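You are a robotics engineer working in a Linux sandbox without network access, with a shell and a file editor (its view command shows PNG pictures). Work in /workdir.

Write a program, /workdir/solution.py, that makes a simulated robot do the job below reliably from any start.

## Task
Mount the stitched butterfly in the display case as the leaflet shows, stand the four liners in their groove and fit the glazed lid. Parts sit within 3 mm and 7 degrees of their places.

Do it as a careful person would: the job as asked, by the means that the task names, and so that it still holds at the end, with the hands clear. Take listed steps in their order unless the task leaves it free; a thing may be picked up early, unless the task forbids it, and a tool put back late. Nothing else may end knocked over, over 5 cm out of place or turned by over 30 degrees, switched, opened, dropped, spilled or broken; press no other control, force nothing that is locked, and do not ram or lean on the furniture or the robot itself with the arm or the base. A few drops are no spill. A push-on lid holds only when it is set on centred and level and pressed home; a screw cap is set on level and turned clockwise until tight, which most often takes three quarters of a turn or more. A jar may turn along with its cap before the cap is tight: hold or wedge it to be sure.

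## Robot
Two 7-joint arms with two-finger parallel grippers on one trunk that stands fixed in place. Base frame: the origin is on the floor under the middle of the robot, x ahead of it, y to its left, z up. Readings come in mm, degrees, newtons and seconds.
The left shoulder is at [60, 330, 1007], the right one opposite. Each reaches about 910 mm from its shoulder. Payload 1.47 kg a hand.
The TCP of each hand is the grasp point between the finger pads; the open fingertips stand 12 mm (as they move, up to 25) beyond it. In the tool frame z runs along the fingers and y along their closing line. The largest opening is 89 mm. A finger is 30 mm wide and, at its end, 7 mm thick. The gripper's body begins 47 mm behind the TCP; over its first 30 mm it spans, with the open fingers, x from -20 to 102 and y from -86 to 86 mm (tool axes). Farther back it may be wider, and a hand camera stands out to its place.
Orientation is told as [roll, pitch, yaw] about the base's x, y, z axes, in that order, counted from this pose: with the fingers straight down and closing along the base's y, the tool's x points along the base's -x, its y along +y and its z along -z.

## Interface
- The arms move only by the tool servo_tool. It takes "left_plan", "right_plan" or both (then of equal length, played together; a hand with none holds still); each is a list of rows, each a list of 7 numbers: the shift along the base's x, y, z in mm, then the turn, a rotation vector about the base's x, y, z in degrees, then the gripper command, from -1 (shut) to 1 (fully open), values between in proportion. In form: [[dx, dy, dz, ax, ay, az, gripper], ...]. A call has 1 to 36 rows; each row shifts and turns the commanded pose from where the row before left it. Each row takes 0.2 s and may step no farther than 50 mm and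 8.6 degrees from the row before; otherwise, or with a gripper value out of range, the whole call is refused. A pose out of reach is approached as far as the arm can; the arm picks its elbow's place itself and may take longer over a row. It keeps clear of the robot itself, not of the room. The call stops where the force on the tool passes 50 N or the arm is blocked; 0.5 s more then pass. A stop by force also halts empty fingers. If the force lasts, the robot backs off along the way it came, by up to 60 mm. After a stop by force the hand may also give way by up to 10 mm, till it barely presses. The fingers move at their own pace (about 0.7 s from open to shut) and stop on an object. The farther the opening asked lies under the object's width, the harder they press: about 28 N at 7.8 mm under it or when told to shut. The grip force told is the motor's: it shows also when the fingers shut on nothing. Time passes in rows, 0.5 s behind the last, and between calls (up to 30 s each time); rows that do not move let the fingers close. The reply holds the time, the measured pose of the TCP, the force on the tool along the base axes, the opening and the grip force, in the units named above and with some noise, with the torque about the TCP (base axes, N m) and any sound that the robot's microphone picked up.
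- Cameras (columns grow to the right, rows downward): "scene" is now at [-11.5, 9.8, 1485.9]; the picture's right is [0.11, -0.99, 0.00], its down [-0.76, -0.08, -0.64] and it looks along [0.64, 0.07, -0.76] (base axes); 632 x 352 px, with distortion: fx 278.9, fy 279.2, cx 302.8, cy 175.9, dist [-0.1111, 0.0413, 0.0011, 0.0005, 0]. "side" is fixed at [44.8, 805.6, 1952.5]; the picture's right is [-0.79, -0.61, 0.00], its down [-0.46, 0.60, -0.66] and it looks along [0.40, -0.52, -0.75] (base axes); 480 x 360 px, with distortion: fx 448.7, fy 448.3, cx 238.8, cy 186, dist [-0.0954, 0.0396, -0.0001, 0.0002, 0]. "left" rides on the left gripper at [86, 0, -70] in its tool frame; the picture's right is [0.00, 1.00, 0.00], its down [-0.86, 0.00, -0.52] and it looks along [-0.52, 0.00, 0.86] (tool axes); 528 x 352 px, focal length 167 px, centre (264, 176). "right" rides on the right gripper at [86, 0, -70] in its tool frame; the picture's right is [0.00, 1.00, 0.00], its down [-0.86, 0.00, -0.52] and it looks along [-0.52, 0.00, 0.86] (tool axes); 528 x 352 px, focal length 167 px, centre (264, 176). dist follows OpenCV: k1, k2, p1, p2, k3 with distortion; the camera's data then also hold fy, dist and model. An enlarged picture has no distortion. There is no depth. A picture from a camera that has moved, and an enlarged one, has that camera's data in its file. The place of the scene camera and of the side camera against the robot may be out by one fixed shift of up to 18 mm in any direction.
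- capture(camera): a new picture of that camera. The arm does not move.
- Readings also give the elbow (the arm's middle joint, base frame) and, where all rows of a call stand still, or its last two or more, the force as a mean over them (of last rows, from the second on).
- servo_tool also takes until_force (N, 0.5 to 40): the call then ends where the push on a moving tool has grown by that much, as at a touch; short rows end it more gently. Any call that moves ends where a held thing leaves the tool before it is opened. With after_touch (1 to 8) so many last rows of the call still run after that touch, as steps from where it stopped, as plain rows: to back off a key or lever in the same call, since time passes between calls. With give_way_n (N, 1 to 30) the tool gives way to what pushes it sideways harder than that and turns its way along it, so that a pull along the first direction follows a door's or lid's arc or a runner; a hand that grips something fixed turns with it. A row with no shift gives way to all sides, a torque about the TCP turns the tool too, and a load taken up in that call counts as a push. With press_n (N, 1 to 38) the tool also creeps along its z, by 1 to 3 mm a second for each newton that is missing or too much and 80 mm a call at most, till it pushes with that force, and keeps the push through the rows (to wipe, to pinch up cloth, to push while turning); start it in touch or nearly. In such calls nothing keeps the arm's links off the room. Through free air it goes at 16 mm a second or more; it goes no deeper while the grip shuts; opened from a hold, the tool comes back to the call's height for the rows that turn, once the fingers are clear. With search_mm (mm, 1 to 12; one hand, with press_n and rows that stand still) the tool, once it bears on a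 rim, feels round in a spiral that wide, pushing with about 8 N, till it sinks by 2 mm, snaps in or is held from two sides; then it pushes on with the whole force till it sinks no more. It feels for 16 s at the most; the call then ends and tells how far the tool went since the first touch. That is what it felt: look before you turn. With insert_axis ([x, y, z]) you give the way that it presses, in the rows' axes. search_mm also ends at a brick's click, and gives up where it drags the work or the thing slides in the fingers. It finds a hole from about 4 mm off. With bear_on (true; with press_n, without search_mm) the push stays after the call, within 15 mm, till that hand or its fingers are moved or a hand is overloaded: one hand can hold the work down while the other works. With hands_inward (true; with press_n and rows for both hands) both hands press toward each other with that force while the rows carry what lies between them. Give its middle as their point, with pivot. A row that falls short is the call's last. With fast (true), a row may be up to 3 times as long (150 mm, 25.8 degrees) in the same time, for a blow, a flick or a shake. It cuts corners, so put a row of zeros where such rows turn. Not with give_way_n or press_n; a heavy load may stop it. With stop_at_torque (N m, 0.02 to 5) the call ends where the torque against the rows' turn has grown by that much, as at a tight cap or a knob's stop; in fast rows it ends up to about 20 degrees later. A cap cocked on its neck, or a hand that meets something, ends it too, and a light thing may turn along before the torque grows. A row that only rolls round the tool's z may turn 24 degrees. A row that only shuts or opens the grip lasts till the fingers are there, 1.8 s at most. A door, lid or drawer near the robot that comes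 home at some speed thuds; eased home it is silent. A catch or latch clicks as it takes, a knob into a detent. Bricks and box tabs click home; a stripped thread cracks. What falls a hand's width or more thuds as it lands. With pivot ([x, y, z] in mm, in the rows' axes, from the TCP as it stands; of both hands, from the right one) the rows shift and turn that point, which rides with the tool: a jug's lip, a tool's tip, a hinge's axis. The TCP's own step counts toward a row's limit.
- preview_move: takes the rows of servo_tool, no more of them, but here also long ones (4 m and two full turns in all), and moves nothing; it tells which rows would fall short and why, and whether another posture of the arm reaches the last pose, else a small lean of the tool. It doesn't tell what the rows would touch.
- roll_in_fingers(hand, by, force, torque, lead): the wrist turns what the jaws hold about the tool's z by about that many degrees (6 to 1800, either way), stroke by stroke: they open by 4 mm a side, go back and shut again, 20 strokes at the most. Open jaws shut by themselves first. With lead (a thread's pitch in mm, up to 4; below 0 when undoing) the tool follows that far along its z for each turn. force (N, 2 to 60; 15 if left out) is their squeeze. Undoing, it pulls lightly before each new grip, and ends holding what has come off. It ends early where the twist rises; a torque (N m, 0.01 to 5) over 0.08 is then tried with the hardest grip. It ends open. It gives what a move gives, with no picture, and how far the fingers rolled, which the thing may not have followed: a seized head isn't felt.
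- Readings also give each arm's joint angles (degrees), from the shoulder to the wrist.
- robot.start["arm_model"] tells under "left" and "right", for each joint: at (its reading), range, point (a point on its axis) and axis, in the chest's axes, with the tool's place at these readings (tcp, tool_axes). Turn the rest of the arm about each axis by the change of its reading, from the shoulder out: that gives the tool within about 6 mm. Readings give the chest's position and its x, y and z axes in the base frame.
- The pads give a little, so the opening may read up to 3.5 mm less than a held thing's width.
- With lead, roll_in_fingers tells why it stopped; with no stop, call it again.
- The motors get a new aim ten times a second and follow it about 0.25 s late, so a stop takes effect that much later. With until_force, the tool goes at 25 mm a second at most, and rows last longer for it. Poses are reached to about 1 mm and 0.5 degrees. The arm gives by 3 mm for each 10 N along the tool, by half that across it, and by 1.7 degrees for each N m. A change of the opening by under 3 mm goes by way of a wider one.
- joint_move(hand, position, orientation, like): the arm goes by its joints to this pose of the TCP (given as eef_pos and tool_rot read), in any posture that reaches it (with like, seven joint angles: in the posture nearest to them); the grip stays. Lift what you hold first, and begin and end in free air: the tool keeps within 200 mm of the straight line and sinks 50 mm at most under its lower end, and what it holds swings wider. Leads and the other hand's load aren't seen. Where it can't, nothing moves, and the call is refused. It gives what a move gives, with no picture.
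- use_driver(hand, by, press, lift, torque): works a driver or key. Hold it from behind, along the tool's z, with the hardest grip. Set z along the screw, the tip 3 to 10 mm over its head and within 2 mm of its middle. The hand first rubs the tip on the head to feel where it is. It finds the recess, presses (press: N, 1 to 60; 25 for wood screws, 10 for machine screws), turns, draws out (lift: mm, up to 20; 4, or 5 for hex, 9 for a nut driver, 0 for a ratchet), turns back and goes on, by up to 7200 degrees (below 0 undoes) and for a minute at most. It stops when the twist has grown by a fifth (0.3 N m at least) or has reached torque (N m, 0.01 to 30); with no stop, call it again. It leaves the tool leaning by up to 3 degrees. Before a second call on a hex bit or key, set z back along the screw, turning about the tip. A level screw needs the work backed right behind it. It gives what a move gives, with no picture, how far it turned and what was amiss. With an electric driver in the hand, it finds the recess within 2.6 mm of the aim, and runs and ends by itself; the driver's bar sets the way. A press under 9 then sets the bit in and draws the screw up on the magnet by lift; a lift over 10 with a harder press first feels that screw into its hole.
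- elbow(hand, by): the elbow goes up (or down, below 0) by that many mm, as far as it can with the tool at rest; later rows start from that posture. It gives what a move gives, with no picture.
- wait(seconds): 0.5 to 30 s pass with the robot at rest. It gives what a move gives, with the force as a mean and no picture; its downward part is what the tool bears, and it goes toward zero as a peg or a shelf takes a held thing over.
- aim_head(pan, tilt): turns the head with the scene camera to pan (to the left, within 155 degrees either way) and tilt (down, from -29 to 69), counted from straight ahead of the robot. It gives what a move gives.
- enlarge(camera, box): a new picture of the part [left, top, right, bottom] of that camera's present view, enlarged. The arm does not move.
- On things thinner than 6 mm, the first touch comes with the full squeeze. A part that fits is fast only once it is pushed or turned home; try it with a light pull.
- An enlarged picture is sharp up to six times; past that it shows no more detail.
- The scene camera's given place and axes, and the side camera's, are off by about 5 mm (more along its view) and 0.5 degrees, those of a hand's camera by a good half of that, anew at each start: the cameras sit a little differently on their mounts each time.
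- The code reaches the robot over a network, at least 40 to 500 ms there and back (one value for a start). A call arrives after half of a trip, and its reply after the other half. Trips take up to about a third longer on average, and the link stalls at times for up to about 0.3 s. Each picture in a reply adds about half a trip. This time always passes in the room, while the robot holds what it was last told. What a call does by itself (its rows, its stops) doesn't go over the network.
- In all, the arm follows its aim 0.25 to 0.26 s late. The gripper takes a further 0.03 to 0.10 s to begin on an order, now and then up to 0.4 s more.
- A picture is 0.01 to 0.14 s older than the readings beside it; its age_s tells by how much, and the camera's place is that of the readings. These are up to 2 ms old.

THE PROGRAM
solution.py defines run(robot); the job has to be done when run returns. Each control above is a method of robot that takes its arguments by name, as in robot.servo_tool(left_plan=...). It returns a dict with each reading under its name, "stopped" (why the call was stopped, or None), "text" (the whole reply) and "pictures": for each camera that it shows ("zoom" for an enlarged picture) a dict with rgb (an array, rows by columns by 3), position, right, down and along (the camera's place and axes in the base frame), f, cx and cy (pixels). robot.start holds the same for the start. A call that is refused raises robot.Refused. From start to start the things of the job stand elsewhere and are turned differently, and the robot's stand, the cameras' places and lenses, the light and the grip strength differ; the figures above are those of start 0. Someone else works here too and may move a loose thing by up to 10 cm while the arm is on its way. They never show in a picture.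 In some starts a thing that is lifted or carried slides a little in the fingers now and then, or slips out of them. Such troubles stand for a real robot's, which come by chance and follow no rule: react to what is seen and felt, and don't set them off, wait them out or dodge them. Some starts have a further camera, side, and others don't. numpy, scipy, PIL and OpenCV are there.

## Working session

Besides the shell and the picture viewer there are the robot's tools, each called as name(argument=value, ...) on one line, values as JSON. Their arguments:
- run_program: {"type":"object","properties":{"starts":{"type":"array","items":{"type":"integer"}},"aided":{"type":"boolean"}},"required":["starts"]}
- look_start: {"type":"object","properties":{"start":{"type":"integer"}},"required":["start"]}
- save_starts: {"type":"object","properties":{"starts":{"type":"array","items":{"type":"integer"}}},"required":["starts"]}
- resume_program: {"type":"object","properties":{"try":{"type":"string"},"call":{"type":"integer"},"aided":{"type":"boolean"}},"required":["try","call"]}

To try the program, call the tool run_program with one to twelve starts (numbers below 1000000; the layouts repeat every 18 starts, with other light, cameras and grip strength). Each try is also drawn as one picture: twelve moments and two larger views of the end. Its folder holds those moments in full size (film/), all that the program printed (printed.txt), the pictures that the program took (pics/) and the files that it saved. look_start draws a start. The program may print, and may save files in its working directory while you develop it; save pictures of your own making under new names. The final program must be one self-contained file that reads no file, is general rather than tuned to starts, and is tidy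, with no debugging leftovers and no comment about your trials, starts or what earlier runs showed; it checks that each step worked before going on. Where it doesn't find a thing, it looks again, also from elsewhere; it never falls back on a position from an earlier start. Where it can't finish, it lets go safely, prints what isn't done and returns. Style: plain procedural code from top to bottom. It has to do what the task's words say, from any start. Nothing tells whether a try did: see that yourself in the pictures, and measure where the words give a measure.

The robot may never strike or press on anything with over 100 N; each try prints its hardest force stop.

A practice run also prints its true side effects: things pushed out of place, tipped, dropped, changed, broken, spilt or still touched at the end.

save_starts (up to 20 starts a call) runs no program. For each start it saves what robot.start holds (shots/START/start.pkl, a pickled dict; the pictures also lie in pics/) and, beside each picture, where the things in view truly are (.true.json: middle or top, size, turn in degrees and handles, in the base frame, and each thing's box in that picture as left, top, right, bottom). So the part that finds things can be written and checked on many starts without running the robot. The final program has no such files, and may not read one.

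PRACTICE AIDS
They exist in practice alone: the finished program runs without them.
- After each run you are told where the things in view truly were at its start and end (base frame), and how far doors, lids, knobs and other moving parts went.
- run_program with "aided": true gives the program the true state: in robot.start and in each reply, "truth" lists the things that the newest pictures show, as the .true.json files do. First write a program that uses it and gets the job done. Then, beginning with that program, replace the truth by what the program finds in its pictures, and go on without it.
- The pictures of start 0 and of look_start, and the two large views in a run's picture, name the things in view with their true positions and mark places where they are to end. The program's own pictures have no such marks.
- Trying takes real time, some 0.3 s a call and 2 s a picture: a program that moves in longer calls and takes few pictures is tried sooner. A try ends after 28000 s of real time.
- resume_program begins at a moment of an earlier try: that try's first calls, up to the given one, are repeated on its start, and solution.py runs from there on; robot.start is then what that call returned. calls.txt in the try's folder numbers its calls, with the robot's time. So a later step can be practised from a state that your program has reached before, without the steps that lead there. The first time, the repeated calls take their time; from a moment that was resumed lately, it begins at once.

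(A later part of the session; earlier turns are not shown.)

run_program(starts=[404,407,414,409], aided=true)

```text
start 404: the program ran to its end; ended at 583 s after 337 calls; force stops 0; side effects: none; picture: runs/035_start404/film.png
truly, at the start (base frame, mm): display case middle [680.0, -1.0, 756.0], turned -87.0 degrees; hind wing middle [512.0, 220.0, 755.0], turned -90.0 degrees; fore wing middle [605.0, 235.0, 759.0], turned -90.0 degrees; hind wing middle [513.0, 352.0, 755.0], turned -90.0 degrees; fore wing middle [605.0, 337.0, 759.0], turned -90.0 degrees; butterfly body middle [516.0, 286.0, 763.0], turned -90.0 degrees; long liner middle [558.0, 4.0, 763.0], turned -90.0 degrees; long liner middle [522.0, 4.0, 763.0], turned -90.0 degrees; short liner middle [486.0, 4.0, 763.0], turned -90.0 degrees; short liner middle [450.0, 4.0, 763.0], turned -90.0 degrees; glazed lid middle [539.0, -251.0, 754.0], turned -111.0 degrees; liner block middle [504.0, 4.0, 747.0], turned -90.0 degrees; wing board middle [559.0, 286.0, 747.0], turned -90.0 degrees; linen square middle [843.0, -423.0, 753.0]; wool pressing mat middle [840.0, -420.0, 746.0], turned -90.0 degrees; butterfly leaflet middle [880.0, 15.0, 873.0], turned -90.0 degrees
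truly, at the end (base frame, mm): display case middle [598.0, -11.0, 756.0], turned -85.0 degrees; hind wing middle [512.0, 220.0, 755.0], turned -90.0 degrees; fore wing middle [605.0, 235.0, 759.0], turned -90.0 degrees; hind wing middle [513.0, 352.0, 755.0], turned -90.0 degrees; fore wing middle [605.0, 337.0, 759.0], turned -90.0 degrees; butterfly body middle [595.0, -11.0, 763.0], turned -85.0 degrees; long liner middle [665.0, -5.0, 763.0], turned -85.0 degrees; long liner middle [531.0, -16.0, 763.0], turned -85.0 degrees; short liner middle [590.0, 71.0, 763.0], turned 5.0 degrees; short liner middle [606.0, -92.0, 763.0], turned -175.0 degrees; glazed lid middle [524.0, -472.0, 754.0], turned -110.0 degrees; liner block middle [503.0, -225.0, 747.0], turned -88.0 degrees; butterfly leaflet middle [880.0, 15.0, 873.0], turned -90.0 degrees; wing board middle [559.0, 286.0, 747.0], turned -90.0 degrees; wool pressing mat middle [840.0, -420.0, 746.0], turned -90.0 degrees; linen square middle [843.0, -423.0, 753.0]
calls 337 real 551 sim 581.5 mounted 5

start 407: the program ran to its end; ended at 795 s after 446 calls; force stops 1, the hardest at 50 N; side effects: none; picture: runs/035_start407/film.png
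truly, at the start (base frame, mm): display case middle [778.0, -49.0, 756.0], turned -90.0 degrees; hind wing middle [599.0, 139.0, 755.0], turned -90.0 degrees; fore wing middle [755.0, 143.0, 753.0], turned -119.0 degrees; hind wing middle [599.0, 271.0, 755.0], turned -90.0 degrees; fore wing middle [691.0, 256.0, 759.0], turned -90.0 degrees; butterfly body middle [602.0, 205.0, 763.0], turned -90.0 degrees; long liner middle [662.0, -35.0, 763.0], turned -90.0 degrees; long liner middle [626.0, -35.0, 763.0], turned -90.0 degrees; short liner middle [590.0, -35.0, 763.0], turned -90.0 degrees; short liner middle [554.0, -35.0, 763.0], turned -90.0 degrees; glazed lid middle [639.0, -360.0, 754.0], turned -97.0 degrees; wing board middle [645.0, 205.0, 747.0], turned -90.0 degrees; liner block middle [608.0, -35.0, 747.0], turned -90.0 degrees
truly, at the end (base frame, mm): display case middle [586.0, -67.0, 756.0], turned -88.0 degrees; hind wing middle [599.0, 139.0, 755.0], turned -90.0 degrees; fore wing middle [755.0, 143.0, 753.0], turned -119.0 degrees; hind wing middle [599.0, 271.0, 755.0], turned -90.0 degrees; fore wing middle [691.0, 256.0, 759.0], turned -90.0 degrees; butterfly body middle [583.0, -66.0, 763.0], turned -88.0 degrees; long liner middle [653.0, -64.0, 763.0], turned 92.0 degrees; long liner middle [519.0, -69.0, 763.0], turned -88.0 degrees; short liner middle [583.0, 15.0, 763.0], turned 2.0 degrees; short liner middle [590.0, -148.0, 763.0], turned -178.0 degrees; glazed lid middle [621.0, -502.0, 754.0], turned -97.0 degrees; liner block middle [608.0, -274.0, 747.0], turned -86.0 degrees; wing board middle [645.0, 205.0, 747.0], turned -90.0 degrees; butterfly leaflet middle [980.0, -35.0, 873.0], turned -90.0 degrees; top drawer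 unit drawer middle [853.0, -250.0, 503.0], slid to 0.0 (shut 0.0, open 455.0)
truly, parts that move: top drawer unit drawer slides from 0 (shut) to 455 (open) mm: 0 at the start, 0 to 0 on the way, 0 at the end
calls 446 real 735 sim 794.0 mounted 5

start 414: the program ran to its end; ended at 701 s after 370 calls; force stops 0; side effects: none; picture: runs/035_start414/film.png
truly, at the start (base frame, mm): display case middle [782.0, 17.0, 756.0], turned -92.0 degrees; hind wing middle [571.0, 218.0, 755.0], turned -106.0 degrees; fore wing middle [664.0, 208.0, 759.0], turned -106.0 degrees; hind wing middle [607.0, 346.0, 755.0], turned -106.0 degrees; fore wing middle [692.0, 306.0, 759.0], turned -106.0 degrees; butterfly body middle [751.0, 273.0, 745.0], turned 165.0 degrees; long liner middle [663.0, 25.0, 763.0], turned -90.0 degrees; long liner middle [627.0, 25.0, 763.0], turned -90.0 degrees; short liner middle [591.0, 24.0, 763.0], turned -90.0 degrees; short liner middle [555.0, 24.0, 763.0], turned -90.0 degrees; glazed lid middle [633.0, -229.0, 754.0], turned -155.0 degrees; wing board middle [634.0, 269.0, 747.0], turned -106.0 degrees; lint roller middle [810.0, 510.0, 766.0], turned -85.0 degrees; embroidery hoop middle [854.0, 288.0, 744.0], turned -20.0 degrees; liner block middle [609.0, 25.0, 747.0], turned -90.0 degrees
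truly, at the end (base frame, mm): display case middle [607.0, 6.0, 756.0], turned -90.0 degrees; hind wing middle [572.0, 218.0, 755.0], turned -106.0 degrees; fore wing middle [664.0, 208.0, 759.0], turned -106.0 degrees; hind wing middle [607.0, 346.0, 755.0], turned -106.0 degrees; fore wing middle [692.0, 307.0, 759.0], turned -108.0 degrees; butterfly body middle [604.0, 5.0, 763.0], turned -90.0 degrees; long liner middle [674.0, 6.0, 763.0], turned -90.0 degrees; long liner middle [540.0, 6.0, 763.0], turned 90.0 degrees; short liner middle [608.0, 87.0, 763.0], turned 0.0 degrees; short liner middle [607.0, -76.0, 763.0], turned 0.0 degrees; glazed lid middle [632.0, -447.0, 754.0], turned -155.0 degrees; liner block middle [605.0, -211.0, 747.0], turned -91.0 degrees; wing board middle [634.0, 269.0, 747.0], turned -106.0 degrees; butterfly leaflet middle [980.0, 15.0, 873.0], turned -90.0 degrees; top drawer unit drawer middle [853.0, -200.0, 503.0], slid to 0.0 (shut 0.0, open 455.0)
truly, parts that move: top drawer unit drawer slides from 0 (shut) to 455 (open) mm: 0 at the start, 0 to 0 on the way, 0 at the end
calls 370 real 637 sim 699.5 mounted 5

start 409: the program ran to its end; ended at 655 s after 329 calls; force stops 0; side effects: none; picture: runs/035_start409/film.png
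truly, at the start (base frame, mm): display case middle [783.0, -65.0, 756.0], turned -90.0 degrees; hind wing middle [602.0, 104.0, 755.0], turned -80.0 degrees; fore wing middle [690.0, 135.0, 759.0], turned -80.0 degrees; hind wing middle [580.0, 234.0, 755.0], turned -80.0 degrees; fore wing middle [673.0, 236.0, 759.0], turned -80.0 degrees; butterfly body middle [576.0, 40.0, 757.0], turned 69.0 degrees; long liner middle [662.0, -85.0, 763.0], turned -90.0 degrees; long liner middle [626.0, -85.0, 763.0], turned -90.0 degrees; short liner middle [590.0, -85.0, 763.0], turned -90.0 degrees; short liner middle [554.0, -85.0, 763.0], turned -90.0 degrees; glazed lid middle [647.0, -336.0, 754.0], turned 77.0 degrees; liner block middle [608.0, -85.0, 747.0], turned -90.0 degrees
truly, at the end (base frame, mm): display case middle [591.0, -96.0, 756.0], turned -90.0 degrees; hind wing middle [602.0, 104.0, 755.0], turned -80.0 degrees; fore wing middle [690.0, 135.0, 759.0], turned -80.0 degrees; hind wing middle [580.0, 234.0, 755.0], turned -80.0 degrees; fore wing middle [673.0, 236.0, 759.0], turned -80.0 degrees; butterfly body middle [587.0, -96.0, 763.0], turned -90.0 degrees; long liner middle [658.0, -96.0, 763.0], turned -90.0 degrees; long liner middle [524.0, -97.0, 763.0], turned -90.0 degrees; short liner middle [590.0, -15.0, 763.0], turned -180.0 degrees; short liner middle [591.0, -178.0, 763.0], turned 0.0 degrees; glazed lid middle [617.0, -543.0, 754.0], turned 77.0 degrees; liner block middle [604.0, -309.0, 747.0], turned -90.0 degrees; wing board middle [636.0, 177.0, 747.0], turned -80.0 degrees; butterfly leaflet middle [980.0, -85.0, 873.0], turned -90.0 degrees; top drawer unit drawer middle [853.0, -300.0, 503.0], slid to 0.0 (shut 0.0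, open 455.0)
truly, parts that move: top drawer unit drawer slides from 0 (shut) to 455 (open) mm: 0 at the start, 0 to 0 on the way, 0 at the end
calls 329 real 544 sim 652.5 mounted 5
```

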